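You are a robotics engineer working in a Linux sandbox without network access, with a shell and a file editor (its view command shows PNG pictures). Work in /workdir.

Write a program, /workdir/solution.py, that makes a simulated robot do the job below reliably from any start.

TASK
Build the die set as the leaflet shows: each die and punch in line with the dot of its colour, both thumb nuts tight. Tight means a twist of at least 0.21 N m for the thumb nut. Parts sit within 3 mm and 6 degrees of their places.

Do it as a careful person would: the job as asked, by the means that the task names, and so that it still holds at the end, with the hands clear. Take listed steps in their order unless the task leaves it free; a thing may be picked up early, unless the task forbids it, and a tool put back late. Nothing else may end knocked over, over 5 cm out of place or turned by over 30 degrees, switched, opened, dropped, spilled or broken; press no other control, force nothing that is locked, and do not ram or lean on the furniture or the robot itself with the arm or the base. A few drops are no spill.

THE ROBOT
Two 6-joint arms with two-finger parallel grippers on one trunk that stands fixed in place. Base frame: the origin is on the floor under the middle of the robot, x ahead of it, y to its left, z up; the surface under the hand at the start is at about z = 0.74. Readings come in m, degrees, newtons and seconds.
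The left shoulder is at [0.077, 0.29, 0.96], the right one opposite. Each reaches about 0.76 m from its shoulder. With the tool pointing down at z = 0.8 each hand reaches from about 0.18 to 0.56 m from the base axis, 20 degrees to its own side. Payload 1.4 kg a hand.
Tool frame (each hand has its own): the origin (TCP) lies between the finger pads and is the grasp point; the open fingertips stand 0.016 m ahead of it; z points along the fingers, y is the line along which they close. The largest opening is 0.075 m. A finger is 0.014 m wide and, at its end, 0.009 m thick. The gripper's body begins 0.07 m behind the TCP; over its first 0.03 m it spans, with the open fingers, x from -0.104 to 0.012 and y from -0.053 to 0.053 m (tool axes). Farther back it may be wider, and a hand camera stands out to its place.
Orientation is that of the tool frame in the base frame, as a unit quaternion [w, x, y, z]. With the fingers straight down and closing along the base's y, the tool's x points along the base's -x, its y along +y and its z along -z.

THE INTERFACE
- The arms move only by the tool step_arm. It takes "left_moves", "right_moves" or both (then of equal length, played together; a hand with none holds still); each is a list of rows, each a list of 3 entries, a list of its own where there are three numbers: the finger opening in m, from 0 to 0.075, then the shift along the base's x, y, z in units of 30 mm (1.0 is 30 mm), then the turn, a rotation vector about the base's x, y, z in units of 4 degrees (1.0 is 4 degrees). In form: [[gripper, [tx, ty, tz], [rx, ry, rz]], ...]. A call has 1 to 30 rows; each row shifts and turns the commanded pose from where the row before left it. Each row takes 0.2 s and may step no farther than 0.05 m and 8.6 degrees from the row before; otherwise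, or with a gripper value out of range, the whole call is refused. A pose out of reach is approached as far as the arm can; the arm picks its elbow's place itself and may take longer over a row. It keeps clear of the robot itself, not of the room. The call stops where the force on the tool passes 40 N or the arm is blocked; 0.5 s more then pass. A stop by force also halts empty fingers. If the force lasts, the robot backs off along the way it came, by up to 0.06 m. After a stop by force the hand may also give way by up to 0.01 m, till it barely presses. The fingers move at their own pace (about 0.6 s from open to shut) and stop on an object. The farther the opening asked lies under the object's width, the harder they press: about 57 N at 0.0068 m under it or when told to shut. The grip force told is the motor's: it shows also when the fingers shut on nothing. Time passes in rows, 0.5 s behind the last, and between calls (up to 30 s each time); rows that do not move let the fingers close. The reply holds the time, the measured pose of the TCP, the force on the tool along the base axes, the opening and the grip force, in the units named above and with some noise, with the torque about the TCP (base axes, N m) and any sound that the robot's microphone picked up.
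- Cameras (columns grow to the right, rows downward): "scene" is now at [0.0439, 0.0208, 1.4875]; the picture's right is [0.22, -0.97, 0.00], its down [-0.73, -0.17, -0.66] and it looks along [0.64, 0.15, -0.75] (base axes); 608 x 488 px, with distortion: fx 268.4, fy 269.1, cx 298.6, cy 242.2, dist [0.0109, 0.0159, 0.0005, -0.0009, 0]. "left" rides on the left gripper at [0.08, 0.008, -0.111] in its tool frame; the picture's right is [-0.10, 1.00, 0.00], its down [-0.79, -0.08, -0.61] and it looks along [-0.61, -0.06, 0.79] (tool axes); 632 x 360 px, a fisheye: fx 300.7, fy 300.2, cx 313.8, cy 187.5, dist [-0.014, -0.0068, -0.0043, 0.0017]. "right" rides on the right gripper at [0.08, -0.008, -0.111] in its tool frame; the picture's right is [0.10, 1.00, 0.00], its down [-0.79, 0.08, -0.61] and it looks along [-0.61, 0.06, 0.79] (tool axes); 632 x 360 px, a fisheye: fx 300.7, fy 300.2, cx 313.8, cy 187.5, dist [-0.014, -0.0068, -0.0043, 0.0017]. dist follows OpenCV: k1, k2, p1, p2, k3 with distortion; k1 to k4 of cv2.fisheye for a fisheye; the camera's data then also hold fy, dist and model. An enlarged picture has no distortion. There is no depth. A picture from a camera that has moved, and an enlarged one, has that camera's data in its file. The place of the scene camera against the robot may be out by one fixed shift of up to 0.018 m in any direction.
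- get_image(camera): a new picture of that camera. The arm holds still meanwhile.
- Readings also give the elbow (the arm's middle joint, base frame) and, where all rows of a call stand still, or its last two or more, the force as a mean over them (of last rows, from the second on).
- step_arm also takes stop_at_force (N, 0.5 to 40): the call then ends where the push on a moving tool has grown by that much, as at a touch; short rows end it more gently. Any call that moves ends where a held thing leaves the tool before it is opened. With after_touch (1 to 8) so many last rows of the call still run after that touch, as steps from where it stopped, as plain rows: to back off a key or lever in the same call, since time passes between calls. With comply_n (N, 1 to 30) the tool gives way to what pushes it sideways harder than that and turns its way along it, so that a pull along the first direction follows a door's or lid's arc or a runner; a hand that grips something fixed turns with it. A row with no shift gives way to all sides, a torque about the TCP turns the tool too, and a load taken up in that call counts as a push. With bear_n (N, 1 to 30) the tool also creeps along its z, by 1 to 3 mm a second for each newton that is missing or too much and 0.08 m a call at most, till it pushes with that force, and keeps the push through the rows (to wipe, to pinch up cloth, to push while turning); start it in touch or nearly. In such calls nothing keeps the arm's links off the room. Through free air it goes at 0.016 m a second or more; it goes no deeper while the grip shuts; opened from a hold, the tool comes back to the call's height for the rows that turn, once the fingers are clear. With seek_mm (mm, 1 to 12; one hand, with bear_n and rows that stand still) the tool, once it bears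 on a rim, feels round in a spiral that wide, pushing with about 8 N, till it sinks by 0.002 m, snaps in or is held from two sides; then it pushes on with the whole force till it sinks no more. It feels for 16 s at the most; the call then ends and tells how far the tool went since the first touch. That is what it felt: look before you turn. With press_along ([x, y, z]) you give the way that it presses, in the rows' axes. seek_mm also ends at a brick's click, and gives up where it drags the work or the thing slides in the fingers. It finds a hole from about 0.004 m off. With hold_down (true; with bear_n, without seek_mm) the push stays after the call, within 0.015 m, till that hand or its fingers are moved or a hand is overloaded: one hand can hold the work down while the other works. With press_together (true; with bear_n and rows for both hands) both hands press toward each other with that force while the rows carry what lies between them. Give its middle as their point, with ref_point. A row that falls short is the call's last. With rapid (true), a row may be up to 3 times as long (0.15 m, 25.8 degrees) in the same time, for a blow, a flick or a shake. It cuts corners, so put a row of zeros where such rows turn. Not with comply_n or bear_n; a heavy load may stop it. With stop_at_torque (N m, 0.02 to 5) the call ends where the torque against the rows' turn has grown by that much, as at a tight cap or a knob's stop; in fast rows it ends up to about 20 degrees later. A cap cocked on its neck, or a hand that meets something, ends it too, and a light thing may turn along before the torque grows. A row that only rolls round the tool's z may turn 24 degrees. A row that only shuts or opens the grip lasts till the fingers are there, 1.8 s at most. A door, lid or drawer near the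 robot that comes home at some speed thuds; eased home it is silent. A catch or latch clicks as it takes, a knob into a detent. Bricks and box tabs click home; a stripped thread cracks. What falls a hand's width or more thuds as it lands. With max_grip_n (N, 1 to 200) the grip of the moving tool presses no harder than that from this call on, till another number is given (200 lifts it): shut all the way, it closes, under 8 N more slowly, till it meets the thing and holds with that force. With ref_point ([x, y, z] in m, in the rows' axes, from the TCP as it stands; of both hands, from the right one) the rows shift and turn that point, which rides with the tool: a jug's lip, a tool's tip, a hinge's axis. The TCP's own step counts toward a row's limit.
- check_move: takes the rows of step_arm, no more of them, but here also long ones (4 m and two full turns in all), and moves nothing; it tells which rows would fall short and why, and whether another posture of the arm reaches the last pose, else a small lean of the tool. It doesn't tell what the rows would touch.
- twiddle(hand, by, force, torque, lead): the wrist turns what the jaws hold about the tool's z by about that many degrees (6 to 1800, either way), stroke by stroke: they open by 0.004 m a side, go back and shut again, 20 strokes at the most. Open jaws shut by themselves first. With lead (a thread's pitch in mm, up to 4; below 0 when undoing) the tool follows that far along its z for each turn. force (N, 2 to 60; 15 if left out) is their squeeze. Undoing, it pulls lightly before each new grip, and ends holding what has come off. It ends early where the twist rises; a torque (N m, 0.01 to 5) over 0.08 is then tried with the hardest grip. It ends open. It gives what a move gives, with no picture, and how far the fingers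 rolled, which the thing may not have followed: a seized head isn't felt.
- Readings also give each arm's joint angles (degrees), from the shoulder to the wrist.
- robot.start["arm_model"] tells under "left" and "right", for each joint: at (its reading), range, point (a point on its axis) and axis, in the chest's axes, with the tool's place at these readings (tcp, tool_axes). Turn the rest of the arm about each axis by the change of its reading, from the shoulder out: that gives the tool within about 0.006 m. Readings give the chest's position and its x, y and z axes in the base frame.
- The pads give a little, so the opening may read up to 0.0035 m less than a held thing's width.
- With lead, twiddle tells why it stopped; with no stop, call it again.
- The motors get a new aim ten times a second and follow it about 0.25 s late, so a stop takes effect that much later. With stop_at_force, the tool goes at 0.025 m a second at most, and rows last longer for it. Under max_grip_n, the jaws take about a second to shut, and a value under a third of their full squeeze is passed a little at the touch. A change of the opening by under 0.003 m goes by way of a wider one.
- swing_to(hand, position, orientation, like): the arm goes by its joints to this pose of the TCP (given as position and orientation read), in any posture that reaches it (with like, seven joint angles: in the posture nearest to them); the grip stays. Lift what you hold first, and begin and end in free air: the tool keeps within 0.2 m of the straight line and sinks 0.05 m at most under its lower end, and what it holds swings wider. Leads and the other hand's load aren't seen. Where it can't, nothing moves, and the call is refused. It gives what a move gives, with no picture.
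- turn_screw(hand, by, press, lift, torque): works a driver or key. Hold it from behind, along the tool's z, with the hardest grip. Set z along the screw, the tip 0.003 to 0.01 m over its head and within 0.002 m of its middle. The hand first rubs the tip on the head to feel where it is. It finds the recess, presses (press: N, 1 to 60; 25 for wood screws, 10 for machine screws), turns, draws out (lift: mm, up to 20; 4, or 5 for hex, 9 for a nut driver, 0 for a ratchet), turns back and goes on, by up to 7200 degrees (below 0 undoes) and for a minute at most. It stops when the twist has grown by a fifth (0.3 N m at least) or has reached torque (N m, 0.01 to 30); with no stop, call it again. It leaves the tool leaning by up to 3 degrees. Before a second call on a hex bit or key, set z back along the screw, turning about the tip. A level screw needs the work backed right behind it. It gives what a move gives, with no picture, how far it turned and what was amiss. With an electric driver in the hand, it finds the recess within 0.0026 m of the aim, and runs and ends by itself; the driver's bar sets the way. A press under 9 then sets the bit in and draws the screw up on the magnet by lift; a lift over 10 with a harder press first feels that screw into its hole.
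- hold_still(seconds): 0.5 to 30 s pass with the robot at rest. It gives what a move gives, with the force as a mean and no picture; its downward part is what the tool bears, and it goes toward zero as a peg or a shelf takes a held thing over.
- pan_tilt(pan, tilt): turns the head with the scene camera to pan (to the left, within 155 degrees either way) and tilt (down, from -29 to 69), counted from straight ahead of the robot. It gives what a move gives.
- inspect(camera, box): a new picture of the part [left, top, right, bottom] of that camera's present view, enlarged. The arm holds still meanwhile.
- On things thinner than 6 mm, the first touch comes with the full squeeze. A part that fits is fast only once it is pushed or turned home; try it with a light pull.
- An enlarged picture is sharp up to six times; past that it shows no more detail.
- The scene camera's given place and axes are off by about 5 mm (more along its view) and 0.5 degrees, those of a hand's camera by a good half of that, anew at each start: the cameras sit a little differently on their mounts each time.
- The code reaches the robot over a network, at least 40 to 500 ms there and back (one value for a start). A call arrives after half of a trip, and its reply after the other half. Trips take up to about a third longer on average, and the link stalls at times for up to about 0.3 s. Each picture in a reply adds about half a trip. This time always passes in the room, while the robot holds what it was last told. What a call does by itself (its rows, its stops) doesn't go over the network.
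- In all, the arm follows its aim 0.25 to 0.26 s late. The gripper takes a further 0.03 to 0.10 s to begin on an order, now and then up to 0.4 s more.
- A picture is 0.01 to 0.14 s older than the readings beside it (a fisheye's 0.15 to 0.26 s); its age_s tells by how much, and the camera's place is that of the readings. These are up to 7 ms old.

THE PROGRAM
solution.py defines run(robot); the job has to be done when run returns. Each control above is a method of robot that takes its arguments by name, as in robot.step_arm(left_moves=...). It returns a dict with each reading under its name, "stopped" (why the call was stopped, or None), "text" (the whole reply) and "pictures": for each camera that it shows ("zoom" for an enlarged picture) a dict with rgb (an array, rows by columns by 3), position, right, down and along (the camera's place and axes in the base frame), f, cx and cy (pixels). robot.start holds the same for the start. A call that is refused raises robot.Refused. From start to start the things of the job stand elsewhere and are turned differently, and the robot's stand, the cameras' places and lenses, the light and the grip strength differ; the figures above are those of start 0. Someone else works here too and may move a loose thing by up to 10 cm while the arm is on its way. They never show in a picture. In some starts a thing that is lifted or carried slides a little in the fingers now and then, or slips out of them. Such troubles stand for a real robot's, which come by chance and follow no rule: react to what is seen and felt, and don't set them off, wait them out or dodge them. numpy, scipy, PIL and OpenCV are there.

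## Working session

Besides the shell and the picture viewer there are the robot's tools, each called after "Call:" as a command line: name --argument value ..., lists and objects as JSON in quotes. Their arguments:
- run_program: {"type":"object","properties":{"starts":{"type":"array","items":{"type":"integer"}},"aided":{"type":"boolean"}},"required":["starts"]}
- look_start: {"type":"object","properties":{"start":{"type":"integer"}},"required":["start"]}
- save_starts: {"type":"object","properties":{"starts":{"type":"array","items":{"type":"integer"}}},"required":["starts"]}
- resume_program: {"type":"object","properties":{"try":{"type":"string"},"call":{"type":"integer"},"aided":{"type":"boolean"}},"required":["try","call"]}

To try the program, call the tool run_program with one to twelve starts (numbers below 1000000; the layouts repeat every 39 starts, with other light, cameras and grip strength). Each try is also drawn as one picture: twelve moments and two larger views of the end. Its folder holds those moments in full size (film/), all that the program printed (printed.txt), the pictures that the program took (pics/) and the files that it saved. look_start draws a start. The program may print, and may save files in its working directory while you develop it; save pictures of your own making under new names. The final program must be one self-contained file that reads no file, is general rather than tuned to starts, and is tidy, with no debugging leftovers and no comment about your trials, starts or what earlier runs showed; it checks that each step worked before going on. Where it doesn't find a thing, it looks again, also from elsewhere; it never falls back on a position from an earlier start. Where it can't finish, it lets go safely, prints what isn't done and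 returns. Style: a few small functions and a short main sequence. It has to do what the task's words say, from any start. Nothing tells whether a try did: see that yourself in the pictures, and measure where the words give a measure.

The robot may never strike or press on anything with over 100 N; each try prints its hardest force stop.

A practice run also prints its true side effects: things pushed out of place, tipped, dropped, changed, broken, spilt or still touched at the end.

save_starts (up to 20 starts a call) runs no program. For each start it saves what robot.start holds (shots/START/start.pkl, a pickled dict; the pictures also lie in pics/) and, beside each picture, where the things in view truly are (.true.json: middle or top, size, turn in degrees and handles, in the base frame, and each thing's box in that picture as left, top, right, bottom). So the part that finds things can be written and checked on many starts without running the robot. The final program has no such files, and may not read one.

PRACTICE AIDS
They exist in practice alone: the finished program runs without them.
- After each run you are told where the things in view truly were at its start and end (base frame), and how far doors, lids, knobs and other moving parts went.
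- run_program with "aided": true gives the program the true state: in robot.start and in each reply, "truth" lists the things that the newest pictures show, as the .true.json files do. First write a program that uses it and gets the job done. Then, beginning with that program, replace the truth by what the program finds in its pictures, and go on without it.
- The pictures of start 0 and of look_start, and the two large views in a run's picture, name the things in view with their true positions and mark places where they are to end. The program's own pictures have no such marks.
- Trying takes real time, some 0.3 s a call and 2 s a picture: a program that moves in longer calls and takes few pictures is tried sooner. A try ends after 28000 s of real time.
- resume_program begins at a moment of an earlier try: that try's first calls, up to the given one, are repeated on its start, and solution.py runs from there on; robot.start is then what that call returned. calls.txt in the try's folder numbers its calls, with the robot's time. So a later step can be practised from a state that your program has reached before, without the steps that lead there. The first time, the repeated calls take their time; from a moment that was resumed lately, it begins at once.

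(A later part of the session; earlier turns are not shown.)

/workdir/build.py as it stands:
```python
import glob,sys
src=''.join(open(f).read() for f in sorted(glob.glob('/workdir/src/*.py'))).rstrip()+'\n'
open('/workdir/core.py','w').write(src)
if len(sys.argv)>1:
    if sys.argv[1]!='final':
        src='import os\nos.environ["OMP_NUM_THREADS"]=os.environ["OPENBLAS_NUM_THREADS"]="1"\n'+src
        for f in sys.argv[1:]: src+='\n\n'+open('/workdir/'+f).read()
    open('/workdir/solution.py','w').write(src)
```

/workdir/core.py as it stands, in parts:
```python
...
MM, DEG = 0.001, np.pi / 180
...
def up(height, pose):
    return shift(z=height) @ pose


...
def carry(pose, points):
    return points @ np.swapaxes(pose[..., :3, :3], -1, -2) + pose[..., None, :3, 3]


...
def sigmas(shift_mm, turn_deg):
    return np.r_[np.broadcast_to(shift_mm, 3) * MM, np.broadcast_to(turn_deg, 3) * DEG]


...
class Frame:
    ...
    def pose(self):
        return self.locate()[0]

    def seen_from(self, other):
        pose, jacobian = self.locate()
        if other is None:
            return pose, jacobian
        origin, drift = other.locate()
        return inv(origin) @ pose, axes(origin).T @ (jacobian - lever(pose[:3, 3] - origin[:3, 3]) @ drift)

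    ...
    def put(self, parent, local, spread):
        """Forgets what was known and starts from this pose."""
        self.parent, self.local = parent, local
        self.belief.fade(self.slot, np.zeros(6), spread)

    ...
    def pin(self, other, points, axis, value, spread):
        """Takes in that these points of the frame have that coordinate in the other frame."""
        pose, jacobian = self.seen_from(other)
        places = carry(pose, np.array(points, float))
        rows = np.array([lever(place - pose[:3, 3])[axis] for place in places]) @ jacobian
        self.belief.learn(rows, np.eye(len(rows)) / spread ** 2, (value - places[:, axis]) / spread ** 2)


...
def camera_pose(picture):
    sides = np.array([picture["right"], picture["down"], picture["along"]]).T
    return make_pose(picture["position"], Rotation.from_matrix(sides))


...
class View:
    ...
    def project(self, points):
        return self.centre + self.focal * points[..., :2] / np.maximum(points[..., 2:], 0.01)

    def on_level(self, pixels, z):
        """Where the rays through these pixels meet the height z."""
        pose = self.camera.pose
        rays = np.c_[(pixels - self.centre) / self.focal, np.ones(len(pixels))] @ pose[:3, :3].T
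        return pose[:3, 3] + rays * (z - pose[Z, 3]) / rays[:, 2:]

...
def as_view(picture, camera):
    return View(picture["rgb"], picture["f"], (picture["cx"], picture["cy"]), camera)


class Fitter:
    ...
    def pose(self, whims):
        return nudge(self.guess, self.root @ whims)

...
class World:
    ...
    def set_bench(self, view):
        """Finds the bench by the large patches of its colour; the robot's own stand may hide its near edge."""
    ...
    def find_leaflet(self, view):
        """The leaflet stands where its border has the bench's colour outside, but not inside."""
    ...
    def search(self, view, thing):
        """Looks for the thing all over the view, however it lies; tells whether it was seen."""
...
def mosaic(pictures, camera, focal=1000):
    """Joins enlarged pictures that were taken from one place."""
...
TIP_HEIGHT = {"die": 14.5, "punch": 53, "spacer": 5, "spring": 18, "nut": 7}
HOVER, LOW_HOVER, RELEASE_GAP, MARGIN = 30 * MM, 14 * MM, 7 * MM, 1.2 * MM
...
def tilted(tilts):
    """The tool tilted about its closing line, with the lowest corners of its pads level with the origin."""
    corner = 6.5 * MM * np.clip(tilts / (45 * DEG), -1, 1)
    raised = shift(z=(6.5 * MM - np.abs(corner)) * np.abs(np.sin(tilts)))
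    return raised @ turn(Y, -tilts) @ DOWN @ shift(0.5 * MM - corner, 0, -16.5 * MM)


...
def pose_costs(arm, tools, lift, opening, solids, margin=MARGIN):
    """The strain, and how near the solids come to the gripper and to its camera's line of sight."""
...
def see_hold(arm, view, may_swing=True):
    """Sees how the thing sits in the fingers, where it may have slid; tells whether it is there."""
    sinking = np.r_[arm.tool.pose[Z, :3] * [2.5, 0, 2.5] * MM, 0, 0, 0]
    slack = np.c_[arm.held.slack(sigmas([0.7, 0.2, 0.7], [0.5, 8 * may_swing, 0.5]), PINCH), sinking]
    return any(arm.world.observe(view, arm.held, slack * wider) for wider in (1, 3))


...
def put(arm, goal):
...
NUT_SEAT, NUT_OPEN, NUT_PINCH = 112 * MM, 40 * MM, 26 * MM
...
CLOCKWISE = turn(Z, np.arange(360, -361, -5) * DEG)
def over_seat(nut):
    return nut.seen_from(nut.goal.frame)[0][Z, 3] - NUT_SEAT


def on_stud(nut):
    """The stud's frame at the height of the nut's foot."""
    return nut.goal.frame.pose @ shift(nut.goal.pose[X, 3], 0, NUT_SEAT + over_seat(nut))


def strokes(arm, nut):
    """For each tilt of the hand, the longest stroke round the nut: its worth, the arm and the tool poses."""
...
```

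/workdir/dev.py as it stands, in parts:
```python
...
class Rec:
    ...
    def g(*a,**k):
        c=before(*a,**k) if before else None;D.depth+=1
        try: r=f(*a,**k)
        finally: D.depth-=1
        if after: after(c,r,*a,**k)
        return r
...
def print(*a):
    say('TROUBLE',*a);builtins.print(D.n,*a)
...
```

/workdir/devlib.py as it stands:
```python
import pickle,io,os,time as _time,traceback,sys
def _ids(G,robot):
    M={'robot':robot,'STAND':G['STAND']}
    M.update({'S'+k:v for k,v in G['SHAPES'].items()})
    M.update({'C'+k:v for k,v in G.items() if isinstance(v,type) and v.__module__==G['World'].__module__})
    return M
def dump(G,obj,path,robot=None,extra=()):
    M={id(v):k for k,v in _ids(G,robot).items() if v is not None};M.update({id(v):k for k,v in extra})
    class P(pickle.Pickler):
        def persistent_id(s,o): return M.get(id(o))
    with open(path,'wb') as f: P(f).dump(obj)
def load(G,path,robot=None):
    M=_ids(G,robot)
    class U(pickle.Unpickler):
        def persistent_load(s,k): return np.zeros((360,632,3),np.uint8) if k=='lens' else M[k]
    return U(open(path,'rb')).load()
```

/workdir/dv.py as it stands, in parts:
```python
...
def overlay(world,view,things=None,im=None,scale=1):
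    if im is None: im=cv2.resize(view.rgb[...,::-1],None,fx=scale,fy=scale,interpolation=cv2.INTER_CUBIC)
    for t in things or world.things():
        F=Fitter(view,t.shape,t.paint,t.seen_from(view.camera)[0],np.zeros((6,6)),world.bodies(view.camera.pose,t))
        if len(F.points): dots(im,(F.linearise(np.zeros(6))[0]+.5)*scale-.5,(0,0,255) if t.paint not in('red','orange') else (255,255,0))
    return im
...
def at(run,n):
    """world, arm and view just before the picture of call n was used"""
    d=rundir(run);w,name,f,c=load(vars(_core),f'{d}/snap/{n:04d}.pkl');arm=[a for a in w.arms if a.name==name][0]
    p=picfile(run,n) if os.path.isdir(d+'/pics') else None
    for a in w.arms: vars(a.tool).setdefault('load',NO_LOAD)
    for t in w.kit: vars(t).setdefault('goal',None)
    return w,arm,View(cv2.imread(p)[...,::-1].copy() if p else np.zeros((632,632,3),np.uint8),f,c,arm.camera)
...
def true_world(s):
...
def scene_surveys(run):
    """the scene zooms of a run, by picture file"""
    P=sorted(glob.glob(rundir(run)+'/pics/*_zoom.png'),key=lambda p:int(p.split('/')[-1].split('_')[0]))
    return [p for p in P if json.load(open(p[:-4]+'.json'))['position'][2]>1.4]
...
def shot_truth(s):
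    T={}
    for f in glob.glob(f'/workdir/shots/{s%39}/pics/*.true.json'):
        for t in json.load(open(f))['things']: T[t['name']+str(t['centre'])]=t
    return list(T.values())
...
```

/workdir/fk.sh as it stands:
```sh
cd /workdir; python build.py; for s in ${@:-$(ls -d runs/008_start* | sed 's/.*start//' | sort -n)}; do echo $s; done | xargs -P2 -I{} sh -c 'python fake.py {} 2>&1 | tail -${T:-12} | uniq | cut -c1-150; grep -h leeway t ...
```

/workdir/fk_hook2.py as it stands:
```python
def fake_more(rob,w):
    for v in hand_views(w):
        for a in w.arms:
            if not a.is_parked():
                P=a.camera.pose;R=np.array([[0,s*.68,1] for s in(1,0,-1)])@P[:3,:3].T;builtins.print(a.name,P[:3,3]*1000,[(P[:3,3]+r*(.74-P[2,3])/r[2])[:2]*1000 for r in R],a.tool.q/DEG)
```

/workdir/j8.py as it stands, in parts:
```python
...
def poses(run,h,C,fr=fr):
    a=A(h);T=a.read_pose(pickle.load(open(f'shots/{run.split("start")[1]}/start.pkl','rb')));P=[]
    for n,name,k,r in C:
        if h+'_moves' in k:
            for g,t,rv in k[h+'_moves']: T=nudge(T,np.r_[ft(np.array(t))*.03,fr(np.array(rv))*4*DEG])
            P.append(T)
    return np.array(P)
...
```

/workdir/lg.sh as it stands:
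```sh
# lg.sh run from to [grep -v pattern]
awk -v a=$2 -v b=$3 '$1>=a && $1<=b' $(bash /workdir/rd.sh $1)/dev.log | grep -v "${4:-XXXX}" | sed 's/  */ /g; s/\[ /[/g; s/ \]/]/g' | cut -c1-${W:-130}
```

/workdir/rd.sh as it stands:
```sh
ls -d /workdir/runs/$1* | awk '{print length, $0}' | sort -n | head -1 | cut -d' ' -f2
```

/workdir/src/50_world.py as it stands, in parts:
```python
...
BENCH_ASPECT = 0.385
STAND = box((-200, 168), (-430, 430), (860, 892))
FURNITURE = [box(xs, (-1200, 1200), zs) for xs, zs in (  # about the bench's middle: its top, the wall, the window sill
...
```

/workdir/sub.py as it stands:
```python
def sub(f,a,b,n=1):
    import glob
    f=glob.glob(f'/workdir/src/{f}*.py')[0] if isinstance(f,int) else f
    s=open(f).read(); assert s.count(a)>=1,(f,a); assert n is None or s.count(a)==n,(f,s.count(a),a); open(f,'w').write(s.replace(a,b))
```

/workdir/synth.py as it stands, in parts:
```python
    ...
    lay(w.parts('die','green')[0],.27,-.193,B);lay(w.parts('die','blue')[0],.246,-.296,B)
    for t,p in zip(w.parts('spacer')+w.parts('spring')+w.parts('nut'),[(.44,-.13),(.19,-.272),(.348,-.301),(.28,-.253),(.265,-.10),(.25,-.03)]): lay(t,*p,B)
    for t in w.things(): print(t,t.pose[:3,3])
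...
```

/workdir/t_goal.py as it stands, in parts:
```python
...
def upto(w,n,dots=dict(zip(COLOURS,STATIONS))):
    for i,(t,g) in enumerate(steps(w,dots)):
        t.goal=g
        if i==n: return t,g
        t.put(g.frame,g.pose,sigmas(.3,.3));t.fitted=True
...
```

```bash
cd /workdir; ls runs/036_start24/film; python - <<'E'
import cv2,glob
for f in sorted(glob.glob('runs/036_start24/film/*')): print(f,cv2.imread(f).shape if f.endswith('png') or f.endswith('jpg') else '')
E
```

```text
00_0s.png
01_11s.png
02_89s.png
03_127s.png
04_153s.png
05_194s.png
06_254s.png
07_283s.png
08_359s.png
09_421s.png
10_509s.png
11_568s.png
runs/036_start24/film/00_0s.png (400, 640, 3)
runs/036_start24/film/01_11s.png (400, 640, 3)
runs/036_start24/film/02_89s.png (400, 640, 3)
runs/036_start24/film/03_127s.png (400, 640, 3)
runs/036_start24/film/04_153s.png (400, 640, 3)
runs/036_start24/film/05_194s.png (400, 640, 3)
runs/036_start24/film/06_254s.png (400, 640, 3)
runs/036_start24/film/07_283s.png (400, 640, 3)
runs/036_start24/film/08_359s.png (400, 640, 3)
runs/036_start24/film/09_421s.png (400, 640, 3)
runs/036_start24/film/10_509s.png (400, 640, 3)
runs/036_start24/film/11_568s.png (400, 640, 3)
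```

View /workdir/runs/036_start24/film.png

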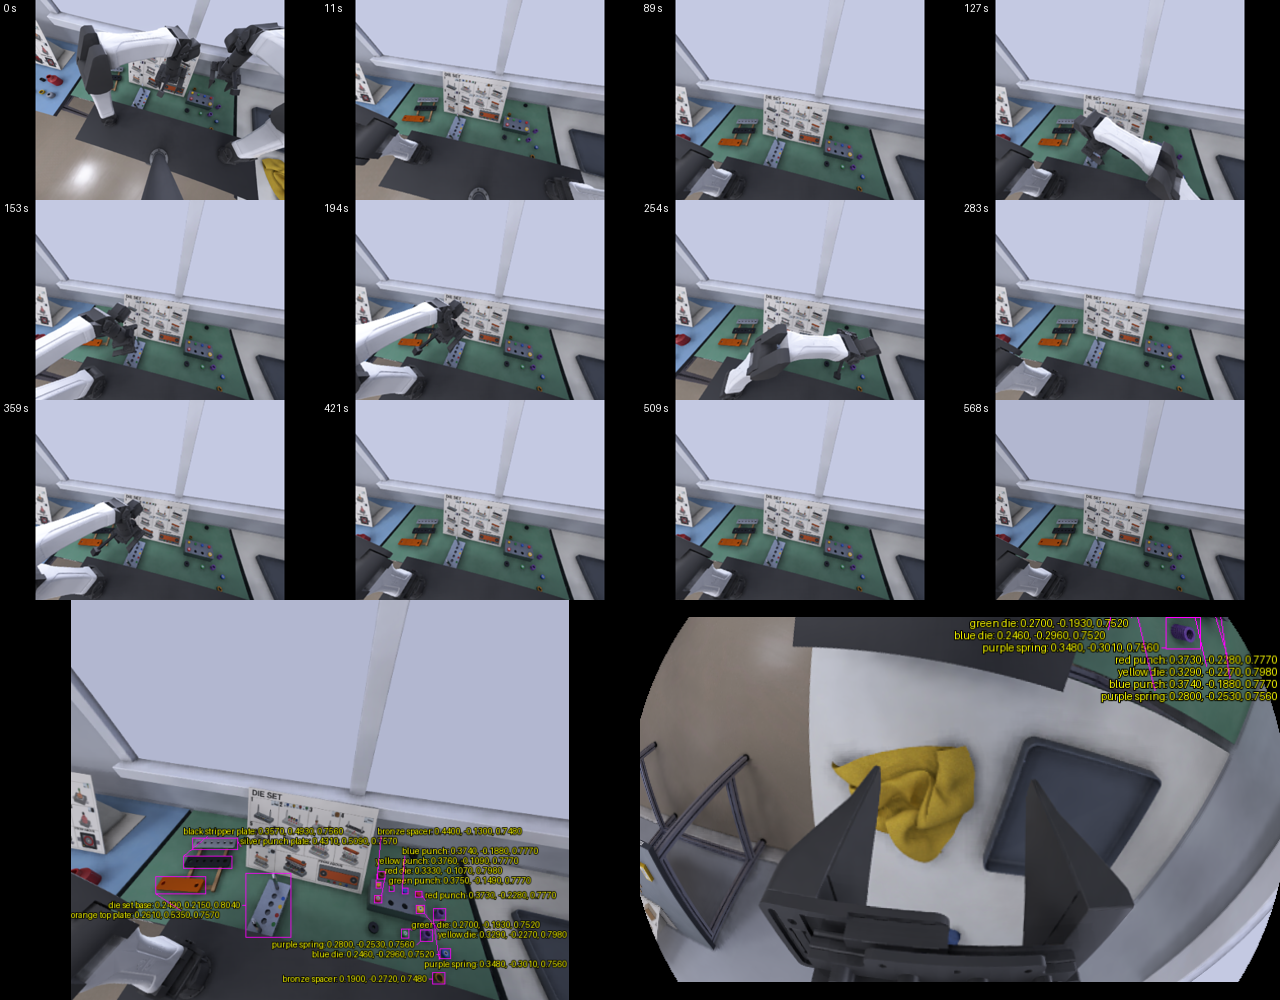

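```bash
cd /workdir; cat > t_tmp.py <<'E'
from dv import *
for run,s in (('036_start24',24),('036_start23',23),('036_start20',20),('036_start27',27)):
    P=list(map(pic,scene_surveys(run)[:5]));w=World();w.head.put(None,camera_pose(P[0]),sigmas(10,.5));v0=as_view(P[0],w.head);w.set_bench(v0)
    v=mosaic(P[1:],w.head);w.find_leaflet(v);T=shot_truth(s)
    for t in w.kit: w.search(v,t)
    n=0
    for t in w.kit:
        if not t.found: continue
        m=[0,0,t.shape.height/2];c=carry(t.pose,np.array([m]))[0]
        M=[np.array(a['centre']) for a in T if a['name']==str(t) or t.kind=='base' and 'base' in a['name']]
        if M:
            e=min(M,key=lambda e:norm(e-c))
            if norm(e-c)<.04:
                n+=1
                for k in(X,Y): t.pin(None,[m],k,e[k],.001)
    print(run,n,w.head.pose[:3,3],camera_pose(P[0])[:3,3])
    for vv in (v,v0):
      out=[]
      for y in np.linspace(-.4,.4,17):
        xs=np.arange(.12,.2,.0005);px=vv.project(carry(inv(w.head.pose),np.c_[xs,0*xs+y,0*xs+.892]))
        if (px<2).any() or (px>vv.size-3).any(): continue
        pr=cv2.remap(vv.image,px[None].astype(np.float32),None,cv2.INTER_LINEAR)[0];g=norm(pr[4:]-pr[:-4],axis=1);out.append(round(xs[2+g.argmax()]*1000,1))
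      print(np.array(out))
E
timeout 280 python t_tmp.py
```

```text
036_start24 11 [0.045 0.023 1.468] [0.037 0.018 1.478]
[157.5 126.  157.5 131.5 121.  164.  167.  157.5]
[157.5 157.5 157.5 158.  158.  158.  158.  158.5 157.5 158.5 157.5 195.  167.5 158.5 158.5 159.  159. ]
036_start23 16 [0.044 0.015 1.468] [0.037 0.018 1.478]
[167.5 145.5 135.  194.  196.5 199.  140.  129.5 168.  167.5 144. ]
[156.5 168.5 168.5 168.  168.  168.  168.  168.5 169.  195.  197.  199.  169.  168.5 169.  168.  168. ]
036_start20 16 [0.041 0.009 1.466] [0.037 0.018 1.478]
[166.5 166.5 139.  128.  198.5 195.5 145.5 134.5 123.  167. ]
[156.  157.  156.5 167.5 168.  167.  168.  167.5 167.  168.5 168.5 164.  196.  167.5 166.5 167.5 166.5]
036_start27 16 [0.031 0.029 1.473] [0.037 0.018 1.478]
[165.  165.  140.5 129.5 165.  165.  165.5 165.  123.  165.  126.5]
[156.  155.5 165.5 165.5 165.5 165.5 165.  166.  165.5 165.5 165.5 165.5 166.  165.5 165.5 165.  165.5]
```

```bash
cd /workdir; sed -i "s/for run,s in .*/for run,s in (('036_start21',21),('036_start22',22),('036_start25',25),('036_start26',26),('036_start20',20)):/; s/print(run,n,/print(run,n,w.bench.pose[:2,3],/; s/for vv in (v,v0)/for vv in (v0,)/" t_tmp.py; timeout 280 python t_tmp.py; python - <<'E'
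import cv2,numpy as np
from dv import *
ims=[cv2.imread(scene_surveys(r)[0])[250:480,100:520] for r in('036_start24','036_start23','036_start21','036_start25')]
ims=[cv2.resize((255*(i/255)**.6).astype(np.uint8),None,fx=1.5,fy=1.5,interpolation=cv2.INTER_CUBIC) for i in ims]
cv2.imwrite('tmp/a.png',np.vstack([np.hstack(ims[:2]),np.hstack(ims[2:])]))
E
```

```text
036_start21 16 [0.465 0.202] [0.04  0.022 1.467] [0.037 0.018 1.478]
[156.5 156.5 156.5 157.5 156.5 170.  157.5 157.5 157.  157.5 156.5 156.5 157.5 156.5 158.  157.  156.5]
036_start22 16 [0.564 0.202] [0.035 0.022 1.475] [0.037 0.018 1.478]
[156.  156.  156.5 156.5 156.5 156.  157.  157.  156.  156.  156.5 156.  157.  156.5 156.  156.  156. ]
036_start25 16 [0.566 0.249] [0.039 0.023 1.465] [0.036 0.017 1.478]
[156.  156.  156.  156.5 157.  156.5 157.5 157.  157.  157.  157.5 156.  156.5 157.5 156.5 156.5 155. ]
036_start26 16 [0.465 0.099] [0.035 0.024 1.477] [0.036 0.017 1.478]
[155.5 156.5 156.  194.  180.  199.  157.  156.5 199.  156.5 157.  157.  157.  157.  157.  157.  156.5]
036_start20 16 [0.416 0.205] [0.041 0.009 1.466] [0.037 0.018 1.478]
[156.  157.  156.5 167.5 168.  167.  168.  167.5 167.  168.5 168.5 164.  196.  167.5 166.5 167.5 166.5]
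```

View /workdir/tmp/a.png

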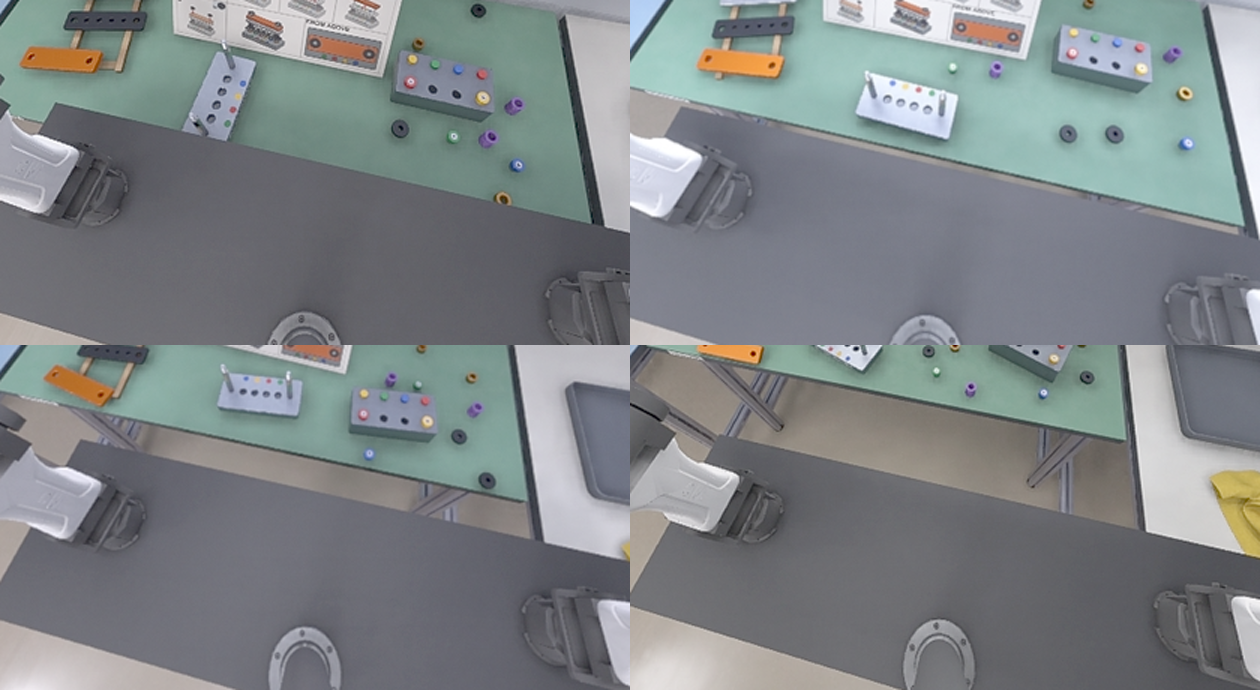

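```bash
cd /workdir; sed -i 's/STAND = box((-200, 168)/STAND = box((-200, 161)/' src/50_world.py; python build.py; sed -i 's/(.265,-.10),(.25,-.03)/(.265,-.13),(.505,-.21)/' synth.py; cat > t_tmp.py <<'E'
from dv import *
run='036_start24';P=list(map(pic,scene_surveys(run)[:5]));w=World();w.head.put(None,camera_pose(P[0]),sigmas(10,.5));v0=as_view(P[0],w.head)
print(v0.on_level(np.array([[100+478/1.5,250+10/1.5],[100+400/1.5,250+128/1.5],[100+418/1.5,250+44/1.5],[100+503/1.5,250+199/1.5]]),.756))
from t_goal import *
w=true_world(24);t,g=upto(w,15);t.put(g.frame,g.pose,sigmas(.3,.3));t2,g2=upto(w,16);t2.put(g2.frame,g2.pose,sigmas(.3,.3))
for nut in (t,t2):
  for arm in w.arms:
    solids, seat = w.solids(nut), up(-over_seat(nut), on_stud(nut))
    for op,m in ((40,4),(36,4),(36,2.5)):
      o=[]
      for tilt in np.array([0, -10,-20, 10, 20, 30]) * DEG:
        holds = CLOCKWISE @ up(TIP_HEIGHT["nut"] * MM, tilted(tilt))
        clear = pose_costs(arm, seat @ holds, HOVER, op*MM, solids, m * MM) < 9
        stretches = np.split(np.arange(len(holds)), np.flatnonzero(np.diff(clear)) + 1)
        o.append(int(max(clear[s].sum() for s in stretches)))
      print(nut.pose[:2,3],arm.name,op,m,o)
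E
timeout 280 python t_tmp.py
```

```text
[[ 0.554 -0.257  0.756]
 [ 0.273 -0.112  0.756]
 [ 0.447 -0.136  0.756]
 [ 0.195 -0.281  0.756]]
[0.186 0.219] left 40 4 [7, 9, 10, 4, 0, 0]
[0.186 0.219] left 36 4 [7, 10, 11, 4, 0, 0]
[0.186 0.219] left 36 2.5 [8, 11, 13, 5, 0, 0]
[0.186 0.219] right 40 4 [0, 0, 0, 0, 0, 0]
[0.186 0.219] right 36 4 [0, 0, 0, 0, 0, 0]
[0.186 0.219] right 36 2.5 [0, 0, 0, 0, 0, 0]
[0.312 0.211] left 40 4 [49, 52, 25, 47, 45, 41]
[0.312 0.211] left 36 4 [49, 52, 25, 47, 45, 41]
[0.312 0.211] left 36 2.5 [49, 52, 26, 47, 45, 41]
[0.312 0.211] right 40 4 [0, 0, 0, 0, 0, 14]
[0.312 0.211] right 36 4 [0, 0, 0, 0, 0, 14]
[0.312 0.211] right 36 2.5 [0, 0, 0, 0, 0, 14]
```

```bash
cd /workdir; python - <<'E'
from sub import sub
sub(85,'''def strokes(arm, nut):
    """For each tilt of the hand, the longest stroke round the nut: its worth, the arm and the tool poses."""
    solids, seat = arm.world.solids(nut), up(-over_seat(nut), on_stud(nut))
    for tilt in np.array([0, -10, 10, 20, 30]) * DEG:
        holds = CLOCKWISE @ up(TIP_HEIGHT["nut"] * MM, tilted(tilt))
        clear = pose_costs(arm, seat @ holds, HOVER, NUT_OPEN, solids, 4 * MM) < 9
        stretches = np.split(np.arange(len(holds)), np.flatnonzero(np.diff(clear)) + 1)
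        stroke = max(stretches, key=lambda stretch: clear[stretch].sum())[2:-2]
        if len(stroke) > 9 and clear[stroke].all():
            yield len(stroke) - abs(tilt) / DEG / 2, arm, holds[stroke]
''','''def strokes(arm, nut):
    """For each tilt of the hand, the longest stroke round the nut: its worth, the arm and the tool poses."""
    solids, seat = arm.world.solids(nut), up(-over_seat(nut), on_stud(nut))
    for tilt in np.array([0, -10, 10, -20, 20, 30]) * DEG:
        holds = CLOCKWISE @ up(TIP_HEIGHT["nut"] * MM, tilted(tilt))
        clear = pose_costs(arm, seat @ holds, HOVER, NUT_OPEN, solids, 4 * MM) < 9
        stretches = np.split(np.arange(len(holds)), np.flatnonzero(np.diff(clear)) + 1)
        stroke = max(stretches, key=lambda stretch: clear[stretch].sum())
        spare = min(len(stroke) // 8, 2)
        if clear[stroke].sum() > 4:
            yield len(stroke) / (1 + abs(tilt)), arm, holds[stroke[spare:len(stroke) - spare]]
''')
E
sed -i 's/(.265,-.13),(.505,-.21)/(.267,-.108),(.545,-.248)/' synth.py; python build.py; python synth.py 24 >/dev/null; export HOOK=fk_hook2.py; T=30 timeout 570 bash fk.sh 24 20
```

```text
347 the red punch cannot be put down as it is held
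Traceback (most recent call last):
  File "/workdir/fake.py", line 48, in <module>
    assemble(rob,w0,dots);stand_clear(w0)
    ~~~~~~~~^^^^^^^^^^^^^
  File "/workdir/core.py", line 2088, in assemble
    install(robot, world, thing, goal)
    ~~~~~~~^^^^^^^^^^^^^^^^^^^^^^^^^^^
  File "<string>", line 95, in install
  File "/workdir/core.py", line 1958, in install
    recover(robot, world, thing)
    ~~~~~~~^^^^^^^^^^^^^^^^^^^^^
  File "/workdir/core.py", line 1949, in recover
    take_stock(robot, world, thing)
    ~~~~~~~~~~^^^^^^^^^^^^^^^^^^^^^
  File "/workdir/core.py", line 1716, in take_stock
    world.find_leaflet(view)
    ~~~~~~~~~~~~~~~~~~^^^^^^
  File "/workdir/core.py", line 836, in find_leaflet
    seen = inv(view.camera.pose) @ self.bench.pose @ poses
               ^^^^^^^^^^^
AttributeError: 'NoneType' object has no attribute 'camera'

24 calls 645 sim 1003s cpu 341s picks 23
81:4.3/5.8 81:-29.2/4.6 105:2.6/8.1 147:-10.2/-2.3 147:-10.0/-3.4 147:-17.1/-5.1 147:-19.0/0.5 147:-8.9/2.3 147:-15.0/-8.0 147:-14.4/-5.0 147:-11.5/-4.6 147:-10.0/-2.7 147:-11.7/-1.2 147:-10.1/0.4 147:-9.0/2.1 147:-11.5/3.0 147:-10.2/3.5 147:-17.2/2.0 151:-12.9/1.7 160:-18.7/3.0 199:-11.7/-8.4 199:-0.8/-0.8 199:-3.7/-3.2 199:-0.8/0.2 199:2.2/2.2 199:-3.3/-3.3 199:-3.0/-0.0 199:-0.8/1.9 199:-2.6/2.2 199:-0.4/5.1 199:-1.6/1.5 199:-1.8/1.2 199:-4.9/-2.5 199:1.9/5.0 199:1.7/4.5 199:-11.7/-8.4 199:1.6/6.5 199:1.0/3.2 199:2.3/2.3 199:-0.4/1.8 199:-0.1/1.8 199:2.9/3.4 199:2.3/2.3 199:-1.5/0.8 199:2.0/2.0 199:2.1/2.1 199:3.7/7.3 199:-2.2/0.7 199:-0.8/1.5 199:3.6/7.5 202:2.1/3.0 211:4.9/4.9 306:4.6/4.6 338:4.6/4.6 506:-1.0/0.2 506:0.6/4.6 
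```

```bash
cd /workdir; grep -E "PICK|PUT|TROUBLE|plan cost|NUT|hold|release" tmp/fake20/dev.log | cut -c1-150 | tail -12;  grep -E "PICK|TROUBLE|plan cost" tmp/fake24/dev.log | cut -c1-150 | paste - - | awk '{$1=$1};1'; grep NUT tmp/fake24/dev.log | head -4; grep -E "PICK|TROUBLE|plan cost" runs/036_start20/dev.log | cut -c1-150 | grep -A1 -B1 -E "punch (l|r)|TROUBLE"
```

```text
 315  462.1 plan cost 14.4 15.1s
 315  462.1 PICK green punch right tilt -24 roll 0 [-1.3 -2.8 70.9] 
 326  483.1 hold [ 0.1 -0.  -0.   0.   0.  -0. ]
 326  483.1 PUT green punch silver punch plate [-37.5   0.  -41. ]
 326  483.1  release 27.0
 338  501.6 plan cost 10.1 3.3s
 338  501.6 PICK red punch right tilt -9 roll -6 [ 0.7 -1.9 72.9] 
 347  516.2 hold [ 0.1 -5.7  0.5  5.8 -0.   0.1]
 347  516.2 PUT red punch silver punch plate [-12.5   0.  -41. ]
 347  516.2 TROUBLE the red punch cannot be put down as it is held
 348  517.7 PUT red punch silver holder [60. 22.  7.]
 348  517.7  release 0.0
19 45.5 plan cost 5.2 3.3s 19 45.5 PICK red die left tilt -10 roll 0 [ 0.3 -0.9 32. ]
39 70.2 plan cost 12.8 13.1s 39 70.2 PICK yellow die right tilt 0 roll 0 [ 0.5 0.2 31. ]
58 100.4 plan cost 8.8 1.5s 58 100.4 PICK yellow die left tilt 0 roll 0 [-3.1 -2.6 31. ]
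81 134.0 plan cost 16.3 17.2s 81 134.0 PICK green die right tilt -10 roll 0 [-0.3 0.9 32. ]
105 174.6 plan cost 12.3 13.4s 105 174.6 PICK blue die right tilt 0 roll 0 [-0.1 0.5 31. ]
124 202.8 plan cost 9.7 1.4s 124 202.8 PICK blue die left tilt 0 roll 0 [ 0.3 -0.4 31. ]
147 237.8 plan cost 23.5 144.1s 147 237.8 PICK bronze spacer right tilt 56 roll -6 [-0.1 -8. 25.5] SCANT
169 279.5 plan cost 7.3 1.1s 169 279.5 PICK bronze spacer left tilt -20 roll 0 [ 0.4 -2.4 22.9]
199 323.8 plan cost 12.1 25.6s 199 323.8 PICK bronze spacer right tilt -27 roll 6 [ 3. 2.7 25.4]
221 359.9 plan cost 4.9 1.7s 221 359.9 PICK bronze spacer left tilt 0 roll 0 [-0.4 -0.3 21.5]
248 399.3 plan cost 4.4 0.5s 248 399.3 PICK black stripper plate left tilt 0 roll 0 [ 0.5 -0. 17. ]
275 435.5 plan cost 6.8 0.6s 275 435.5 PICK purple spring right tilt -20 roll 0 [ 0.8 -2.3 35.9]
304 475.4 plan cost 9.8 0.8s 304 475.4 PICK purple spring right tilt 35 roll 0 [-0.5 -5.7 35. ]
334 515.2 plan cost 3.0 0.6s 334 515.2 PICK silver punch plate left tilt -10 roll 0 [-1. 0. 19.]
363 559.2 plan cost 9.7 1.2s 363 559.2 PICK green punch left tilt -20 roll 0 [ 0.4 -2.4 70.9]
385 592.0 plan cost 8.5 0.8s 385 592.0 PICK red punch right tilt -20 roll 0 [ 2.4 0.4 70.9]
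408 624.6 plan cost 7.4 1.6s 408 624.6 PICK yellow punch left tilt -10 roll 0 [ 0.2 -0.9 70.5]
432 665.2 plan cost 13.7 10.5s 432 665.2 PICK blue punch right tilt 0 roll 0 [ 0.5 0.1 69.5]
457 701.9 plan cost 7.6 1.5s 457 701.9 PICK blue punch left tilt -10 roll 0 [ 0.2 -0.9 70.5]
483 747.4 plan cost 2.4 0.2s 483 747.4 PICK orange top plate left tilt 0 roll 0 [-14.5 0. 18.5]
506 776.2 plan cost 4.4 1.7s 506 776.2 PICK black nut left tilt 10 roll 0 [ 1.8 0.7 24.3]
528 806.4 plan cost 9.5 8.3s 528 806.4 PICK black nut right tilt 54 roll 0 [-9.5 -2.4 21.6]
550 840.7 plan cost 1.8 1.2s 550 840.7 PICK black nut left tilt 0 roll 0 [ 0.5 -0. 23.5]
 581  888.7 NUT left 35 gap 5.5 False
 587  896.4 NUT left 35 gap 3.5 False
 593  904.1 NUT left 35 gap 1.5 False
 599  911.8 NUT left 35 gap -0.0 True
  75  168.8 PICK yellow die left tilt 20 roll 0 [ 0.6  3.3 32.1]
  78  184.0 TROUBLE the yellow die is not where it was
  84  192.9 plan cost 8.5 2.2s
--
 390  714.4 plan cost 12.7 8.0s
 390  714.4 PICK green punch right tilt 39 roll -6 [-4.9  4.4 72.1]
 418  769.4 plan cost 11.2 2.6s
 418  769.4 PICK red punch right tilt 28 roll 0 [-0.6  4.6 70.4]
 451  825.1 plan cost 11.1 9.1s
 451  825.1 PICK yellow punch left tilt -27 roll 6 [-0.1  4.  73.4]
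 550 1000.0 TROUBLE the yellow punch does not go in
 571 1038.9 plan cost 14.1 9.8s
 571 1038.9 PICK yellow punch left tilt -40 roll -0 [-10.2  -0.   64.7]
 600 1111.5 plan cost 13.0 8.5s
 600 1111.5 PICK blue punch right tilt 35 roll 0 [-1.5  5.5 70. ]
 633 1171.8 plan cost 3.4 0.2s
```

```bash
cd /workdir; W=150 bash lg.sh 036_start20 390 412 'see silver base|see black|see silver holder|see orange|see silver punch' | grep -E "PICK|hold|see green|over|grip|release" | head -30;  W=150 bash lg.sh 036_start20 451 505 'see silver base|see black|see silver holder|see orange|see silver punch' | head -90
```

```text
 390 714.4 PICK green punch right tilt 39 roll -6 [-4.9 4.4 72.1]
 393 733.6 see green punch 0.71 d [0.7 1.2 0.2 -0.1 0.1 0.] sd[0.4 0.5 0.9] f793
 393 733.6 see silver holder 0.96 d [0.1 -0.2 0.1 0.1 0. 0.] sd[0.3 0.5 0.7] f793
 395 736.3 see green punch 0.56/0.58 d [-0.7 1. -0.2 -0.1 0. -0.] sd[0.4 0.4 0.7] f803
 395 736.3 see silver holder 0.98 d [0. -0. 0.2 0. -0. 0.] sd[0.3 0.4 0.6] f803
 397 738.8 see green punch 0.65/0.66 d [0.3 0.3 0.2 -0.1 0. 0.] sd[0.4 0.3 0.6] f816
 397 738.8 see silver holder 0.97 d [-0.1 0. 0. -0. -0. -0.] sd[0.4 0.3 0.6] f816
 399 741.0 see green punch 0.65/0.66 d [-0.1 0.1 0.1 -0. -0. -0.] sd[0.4 0.3 0.6] f841
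 399 741.0 see silver holder 1.00 d [-0.1 -0. -0. 0. 0. -0.] sd[0.4 0.3 0.5] f841
 400 742.9 grip 0.0 -> 13.4 55.0
 402 745.0 see green punch 0.59/0.64 d [-0.3 4. -0.6 -4.5 0.5 0.3] sd[0.3 0.2 0.4] f1250
 402 745.0 hold [2.3 -1.6 -0.1 2.4 0.8 0.1]
 402 745.0 release 9.0
 404 752.0 see green punch 0.74 d [-0.2 -0. 0.2 -0.3 -0.2 -0.4] sd[0.2 0.2 0.4] f689
 404 752.0 over [0.5 -0.3 71.3] entry 51 L0.3
 406 754.1 see green punch 0.80 d [-0. -0. 0. 0.1 -0.1 0.1] sd[0.2 0.2 0.4] f622
 406 754.1 over [-0.7 0.4 54.2] entry 51 L0.1
 411 760.0 see green punch 0.79 d [-0. 0. 0.1 0.1 0. 0.1] sd[0.2 0.2 0.4] f571
 411 760.0 over [0.1 0.2 42.9] entry 51 L0.2
 451 825.1 see silver punch plate 0.91 d [-0.5 0.8 0.4 -0.1 -0.1 -0.1] sd[0.2 0.1 0.3] f509
 451 825.1 see red punch 0.68 d [0. -0.3 -0. -0. -0.1 0.] sd[0.4 0.3 0.5] f509
 451 825.1 result red punch [0.3 0.1 -0.] L0.1
 451 825.1 CHECKPOINT 451
 451 825.1 plan cost 11.1 9.1s
 451 825.1 PICK yellow punch left tilt -27 roll 6 [-0.1 4. 73.4]
 452 841.5 travel right [-85. -10. 110. 80. 90. 0.] miss [-0.8 0.4 0.1 -0.3 -0.4 -0.7]
 454 853.0 travel left [49.7 59.9 44.3 56.7 113. -114.7] miss [0. -0.6 1. -0.9 -0.1 -0.3]
 455 853.0 see yellow punch 0.93 d [1. -0.4 0.6 0.1 -0.3 -0.2] sd[0.7 0.3 1.] f900
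 455 853.0 see silver holder 0.65/0.87 d [1.4 0.9 -1.2 -0.1 0. -0.5] sd[0.4 0.3 0.6] f900
 456 855.8 slide 49.3 miss [1.4 -0.8 -0.6 -0.2 0. 0.] F [-0.2, 0.0, 1.9]
 457 855.8 see yellow punch 0.98 d [0.5 -0.9 1. 0.1 0. -0.1] sd[0.5 0.3 0.7] f904
 457 855.8 see silver holder 0.99 d [-0.4 -0.2 0.5 0. -0. 0.1] sd[0.3 0.2 0.5] f904
 458 857.7 slide 16.0 miss [1.2 -0.1 0.7 0. 0.1 -0.] F [1.3, -2.1, 1.3]
 459 857.7 see yellow punch 0.91 d [-0.2 0.3 0. -0. 0.1 0.] sd[0.4 0.3 0.6] f907
 459 857.7 see silver holder 1.00 d [-0.1 -0. 0. 0. -0. 0.] sd[0.3 0.2 0.5] f907
 460 859.5 slide 1.3 miss [1.6 -1.2 1.4 -0.2 -0.1 -0.1] F [-6.4, 7.4, 0.4]
 461 860.7 slide 2.4 miss [0.6 -0.3 1.2 -0.1 -0.1 -0.1] F [-5.8, 5.4, -0.2]
 462 862.0 slide 1.3 miss [-1.1 1.4 -2.2 0.2 0.3 0.2] F [3.9, -4.3, -1.3]
 463 863.0 grip 0.0 -> 12.8 54.9
 464 864.9 slide 66.0 miss [1. -0.9 2.6 0. 0. 0.] F [-1.3, 1.6, -2.9]
 465 864.9 see yellow punch 0.41/0.77 d [-1.8 0.4 -0.7 0.3 -0.8 -1.] sd[0.7 0.2 1.2] f1394
 465 864.9 hold [-3.3 6. 1.7 -6.1 -0.9 -1.5]
 465 864.9 PUT yellow punch silver punch plate [12.5 0. -41.]
 465 864.9 release 9.0
 467 877.1 travel left [3.5 14.2 111.2 66.5 66. 56.] miss [-0.3 0.2 -0.2 0. -0.6 -0.2]
 468 877.1 see yellow punch 0.58/0.70 d [0.8 0. -0.9 -0.1 0.1 0.1] sd[0.6 0.1 0.9] f704
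 468 877.1 see silver base 0.88 d [1.4 1.7 1. -0.2 0.2 -0.1] sd[0.2 0.2 0.3] f704
 468 877.1 see silver punch plate 0.68 d [-0. -0. -0. -0. -0. -0.] sd[0.2 0.1 0.3] f704
 468 877.1 see orange top plate 0.92 d [0. 0. -0.1 -0. -0. 0.] sd[0.3 0.4 0.3] f704
 468 877.1 over [-1.2 0.4 69.4] entry 51 L0.6
 469 879.6 slide 14.5 miss [1.4 -0.3 -0.6 -0.1 -0.3 0.3] F [0.8, -0.7, 1.8]
 470 880.6 slide 1.6 miss [1.2 -0.2 -0.3 -0.2 -0.3 0.] F [0.1, -0.4, 0.3]
 471 881.7 slide 1.3 miss [0.4 -0.6 -0.1 -0.1 0. 0.1] F [0.7, -0.6, -0.1]
 472 881.7 see yellow punch 0.47/0.67 d [2.7 0. -0.7 0. 1.6 -0.] sd[0.7 0.2 1.2] f660
 472 881.7 see silver base 0.88 d [0.3 -0.3 -0.5 0.1 0. -0.] sd[0.2 0.2 0.3] f660
 472 881.7 see silver punch plate 0.81 d [-0. -0. -0. -0. -0. -0.] sd[0.2 0.1 0.3] f660
 472 881.7 see orange top plate 0.90 d [0. 0. -0.1 -0. -0. -0.] sd[0.3 0.4 0.3] f660
 472 881.7 over [0.2 -2.1 56.3] entry 51 L1.5
 473 884.0 slide 1.4 miss [0.2 0. 0.3 0.1 -0.2 -0.2] F [2.2, 1.8, -1.2]
 474 885.7 slide 10.0 miss [-0.3 1.2 -6.9 0.5 -0. -0.1] F [-1.4, 0.5, 5.3]
 475 885.7 see yellow punch 0.70 d [-0.5 -0. 0.6 0. -0. -0.] sd[0.6 0.1 1.] f644
 475 885.7 see silver base 0.90 d [-0.6 0.2 0.6 -0. -0. -0.1] sd[0.2 0.2 0.3] f644
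 475 885.7 see silver punch plate 0.75 d [-0. -0. 0. -0. -0. 0.] sd[0.2 0.1 0.3] f644
 475 885.7 see orange top plate 0.87 d [0. 0. 0. 0. 0. -0.] sd[0.3 0.4 0.3] f644
 475 885.7 over [2.1 -0.9 51.8] entry 51 L0.6
 476 887.6 slide 6.1 miss [-0.1 1.3 -6. 0.6 0. -0.1] F [-1.6, 0.5, 4.4]
 478 890.9 see yellow punch 0.71 d [-0.4 -0. 0.6 -0. -0. 0.1] sd[0.5 0.1 0.8] f652
 478 890.9 see silver base 0.85 d [-0.3 0.4 -0.1 -0.1 -0.1 0.1] sd[0.2 0.2 0.3] f652
 478 890.9 see silver punch plate 0.75 d [0. -0. 0. -0. -0. 0.] sd[0.2 0.1 0.3] f652
 478 890.9 see orange top plate 0.88 d [0. 0. -0.1 -0. -0. 0.] sd[0.3 0.4 0.3] f652
 478 890.9 over [3.4 -2.6 51.2] entry 51 L1.1
 479 892.8 slide 6.6 miss [-0.1 2.9 -6. 1.1 -0.4 -0.4] F [2.7, -0.7, 4.0]
 481 896.0 see yellow punch 0.62/0.78 d [-3. -0.2 1.3 0.1 -1.7 -0.1] sd[0.8 0.2 1.3] f652
 481 896.0 see silver base 0.90 d [-0.3 0. -0.1 -0. -0.1 0.] sd[0.2 0.2 0.3] f652
 481 896.0 see silver punch plate 0.77 d [0. -0. 0. 0. -0. 0.] sd[0.2 0.1 0.3] f652
 481 896.0 see orange top plate 0.90 d [0. 0. -0.1 -0. -0. -0.] sd[0.2 0.4 0.3] f652
 481 896.0 over [3.8 -3. 48.5] entry 51 L0.3
 482 898.3 slide 5.9 miss [-0.2 1.8 -1.1 0.1 -0.5 0.1] F [-2.2, -2.1, 0.2]
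 483 899.3 slide 2.1 miss [-1.6 -0.3 0.1 -0. -0. 0.] F [3.4, -0.8, -0.7]
 484 900.4 slide 1.6 miss [-0.6 -0. -0.5 -0.1 0.1 0.] F [4.4, 0.6, -0.8]
 485 900.4 see yellow punch 0.81 d [-0.1 0.1 0.4 -0.1 0.1 -0.1] sd[0.6 0.2 1.] f661
 485 900.4 see silver base 0.80 d [1.7 -0.7 -0.3 0.1 0.2 0.] sd[0.2 0.2 0.3] f661
 485 900.4 see silver punch plate 0.82 d [-0. -0. -0. -0. -0. -0.] sd[0.2 0.1 0.3] f661
 485 900.4 see orange top plate 0.91 d [0. 0. -0.1 -0. -0. -0.] sd[0.3 0.4 0.3] f661
 485 900.4 over [-0.7 0.9 51.5] entry 51 L0.3
 486 902.4 slide 1.5 miss [0.2 -0.2 0.6 0. -0.2 -0.1] F [3.8, 0.9, -1.1]
 487 904.1 slide 10.0 miss [-0.1 0.1 -5.5 0.1 -0. 0.] F [0.3, 1.9, 3.6]
 488 904.1 see yellow punch 0.75 d [0.1 0. -0.1 -0. 0. 0.] sd[0.5 0.2 0.9] f644
 488 904.1 see silver base 0.88 d [-0. 0.2 0.6 -0.1 0. 0.] sd[0.2 0.2 0.3] f644
 488 904.1 see silver punch plate 0.82 d [-0. -0. 0. -0. -0. 0.] sd[0.2 0.1 0.3] f644
 488 904.1 see orange top plate 0.83 d [-0. -0. 0.1 0. 0. -0.] sd[0.2 0.4 0.3] f644
 488 904.1 over [0.3 -0.1 48.2] entry 51 L0.1
 489 905.9 slide 6.0 miss [0. 0.4 -5.8 0.3 -0.1 -0.2] F [0.2, 1.4, 3.8]
 491 909.2 see yellow punch 0.74 d [-0.2 -0. 0.2 -0. -0. -0.] sd[0.5 0.1 0.8] f652
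 491 909.2 see silver base 0.84 d [-0.7 0.4 -0.2 -0. -0.1 -0.1] sd[0.2 0.2 0.3] f652
 491 909.2 see silver punch plate 0.82 d [-0. -0. 0. 0. -0. 0.] sd[0.2 0.1 0.3] f652
 491 909.2 see orange top plate 0.89 d [0. 0. 0. 0. 0. -0.] sd[0.2 0.4 0.3] f652
 491 909.2 over [3.4 -3.8 47.6] entry 51 L1.2
 492 911.1 slide 6.8 miss [1.1 2.6 -5.8 1.1 -0.4 -0.3] F [-0.9, 0.1, 3.3]
 494 914.3 see yellow punch 0.67/0.78 d [-0.1 -0. 0.2 -0. -0. 0.] sd[0.4 0.1 0.7] f653
 494 914.3 see silver base 0.85 d [0. 0.4 0. -0.1 -0. 0.] sd[0.2 0.2 0.3] f653
 494 914.3 see silver punch plate 0.84 d [-0. -0. 0. -0. -0. 0.] sd[0.2 0.1 0.3] f653
 494 914.3 see orange top plate 0.87 d [0. 0. -0.1 -0. -0. 0.] sd[0.2 0.4 0.3] f653
 494 914.3 over [4.2 -5.1 47.3] entry 51 L1.8
 495 916.6 slide 5.7 miss [1.3 0.1 -0.9 0.3 -0.4 -0.2] F [3.4, 1.2, -2.0]
 496 917.7 slide 1.6 miss [0.3 -0.6 -0.6 -0.1 0. -0.2] F [-4.2, -0.6, 0.1]
 497 917.7 see yellow punch 0.67/0.82 d [0. 0.1 0.3 -0.1 0.1 -0.] sd[0.8 0.2 1.2] f657
 497 917.7 see silver base 0.88 d [0.4 -0.1 0.1 0.1 0.1 -0.1] sd[0.2 0.2 0.3] f657
 497 917.7 see silver punch plate 0.82 d [-0. -0. 0. 0. -0. 0.] sd[0.2 0.1 0.3] f657
```

```bash
cd /workdir; timeout 200 python - <<'E'
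from dv import *
ims=[]
for n in (465,468,472,475,488,494):
    w,arm,v=at('036_start20',n);see_hold(arm,v);t=arm.held
    c=v.project(carry(t.seen_from(v.camera)[0],np.array([[0,0,.035]])))[0];r=int(v.focal*.17)
    im=overlay(w,v,[t],scale=2);raw=cv2.resize(v.rgb[...,::-1],None,fx=2,fy=2,interpolation=cv2.INTER_CUBIC)
    f=lambda i:cv2.resize(cv2.getRectSubPix(i,(4*r,4*r),tuple(map(float,2*c))),(400,400),interpolation=cv2.INTER_AREA)[::-1,::-1]
    ims.append(f(im));print(n,t.seen_from(arm.tool)[0][:3,2:].T*[[57.3],[1000]],carry(t.seen_from(arm.tool)[0],np.array([[0,0,.056]]))*1000)
cv2.imwrite('tmp/a.png',np.vstack([np.hstack(ims[:3]),np.hstack(ims[3:])]))
E
```

```text
465 [[ 26.778  -0.099 -50.658]
 [-33.378   0.198  68.51 ]] [[-7.207  0.102 19.001]]
468 [[ 26.672  -0.099 -50.714]
 [-32.618   0.236  67.63 ]] [[-6.551  0.139 18.067]]
472 [[ 25.289  -0.097 -51.417]
 [-29.963   0.229  66.925]] [[-5.248  0.134 16.674]]
475 [[ 25.307  -0.07  -51.409]
 [-30.431   0.201  67.526]] [[-5.698  0.132 17.284]]
488 [[ 26.746  -0.114 -50.675]
 [-33.893   0.14   69.695]] [[-7.754  0.029 20.17 ]]
494 [[ 26.777  -0.149 -50.658]
 [-34.18    0.12   70.142]] [[-8.01  -0.025 20.633]]
```

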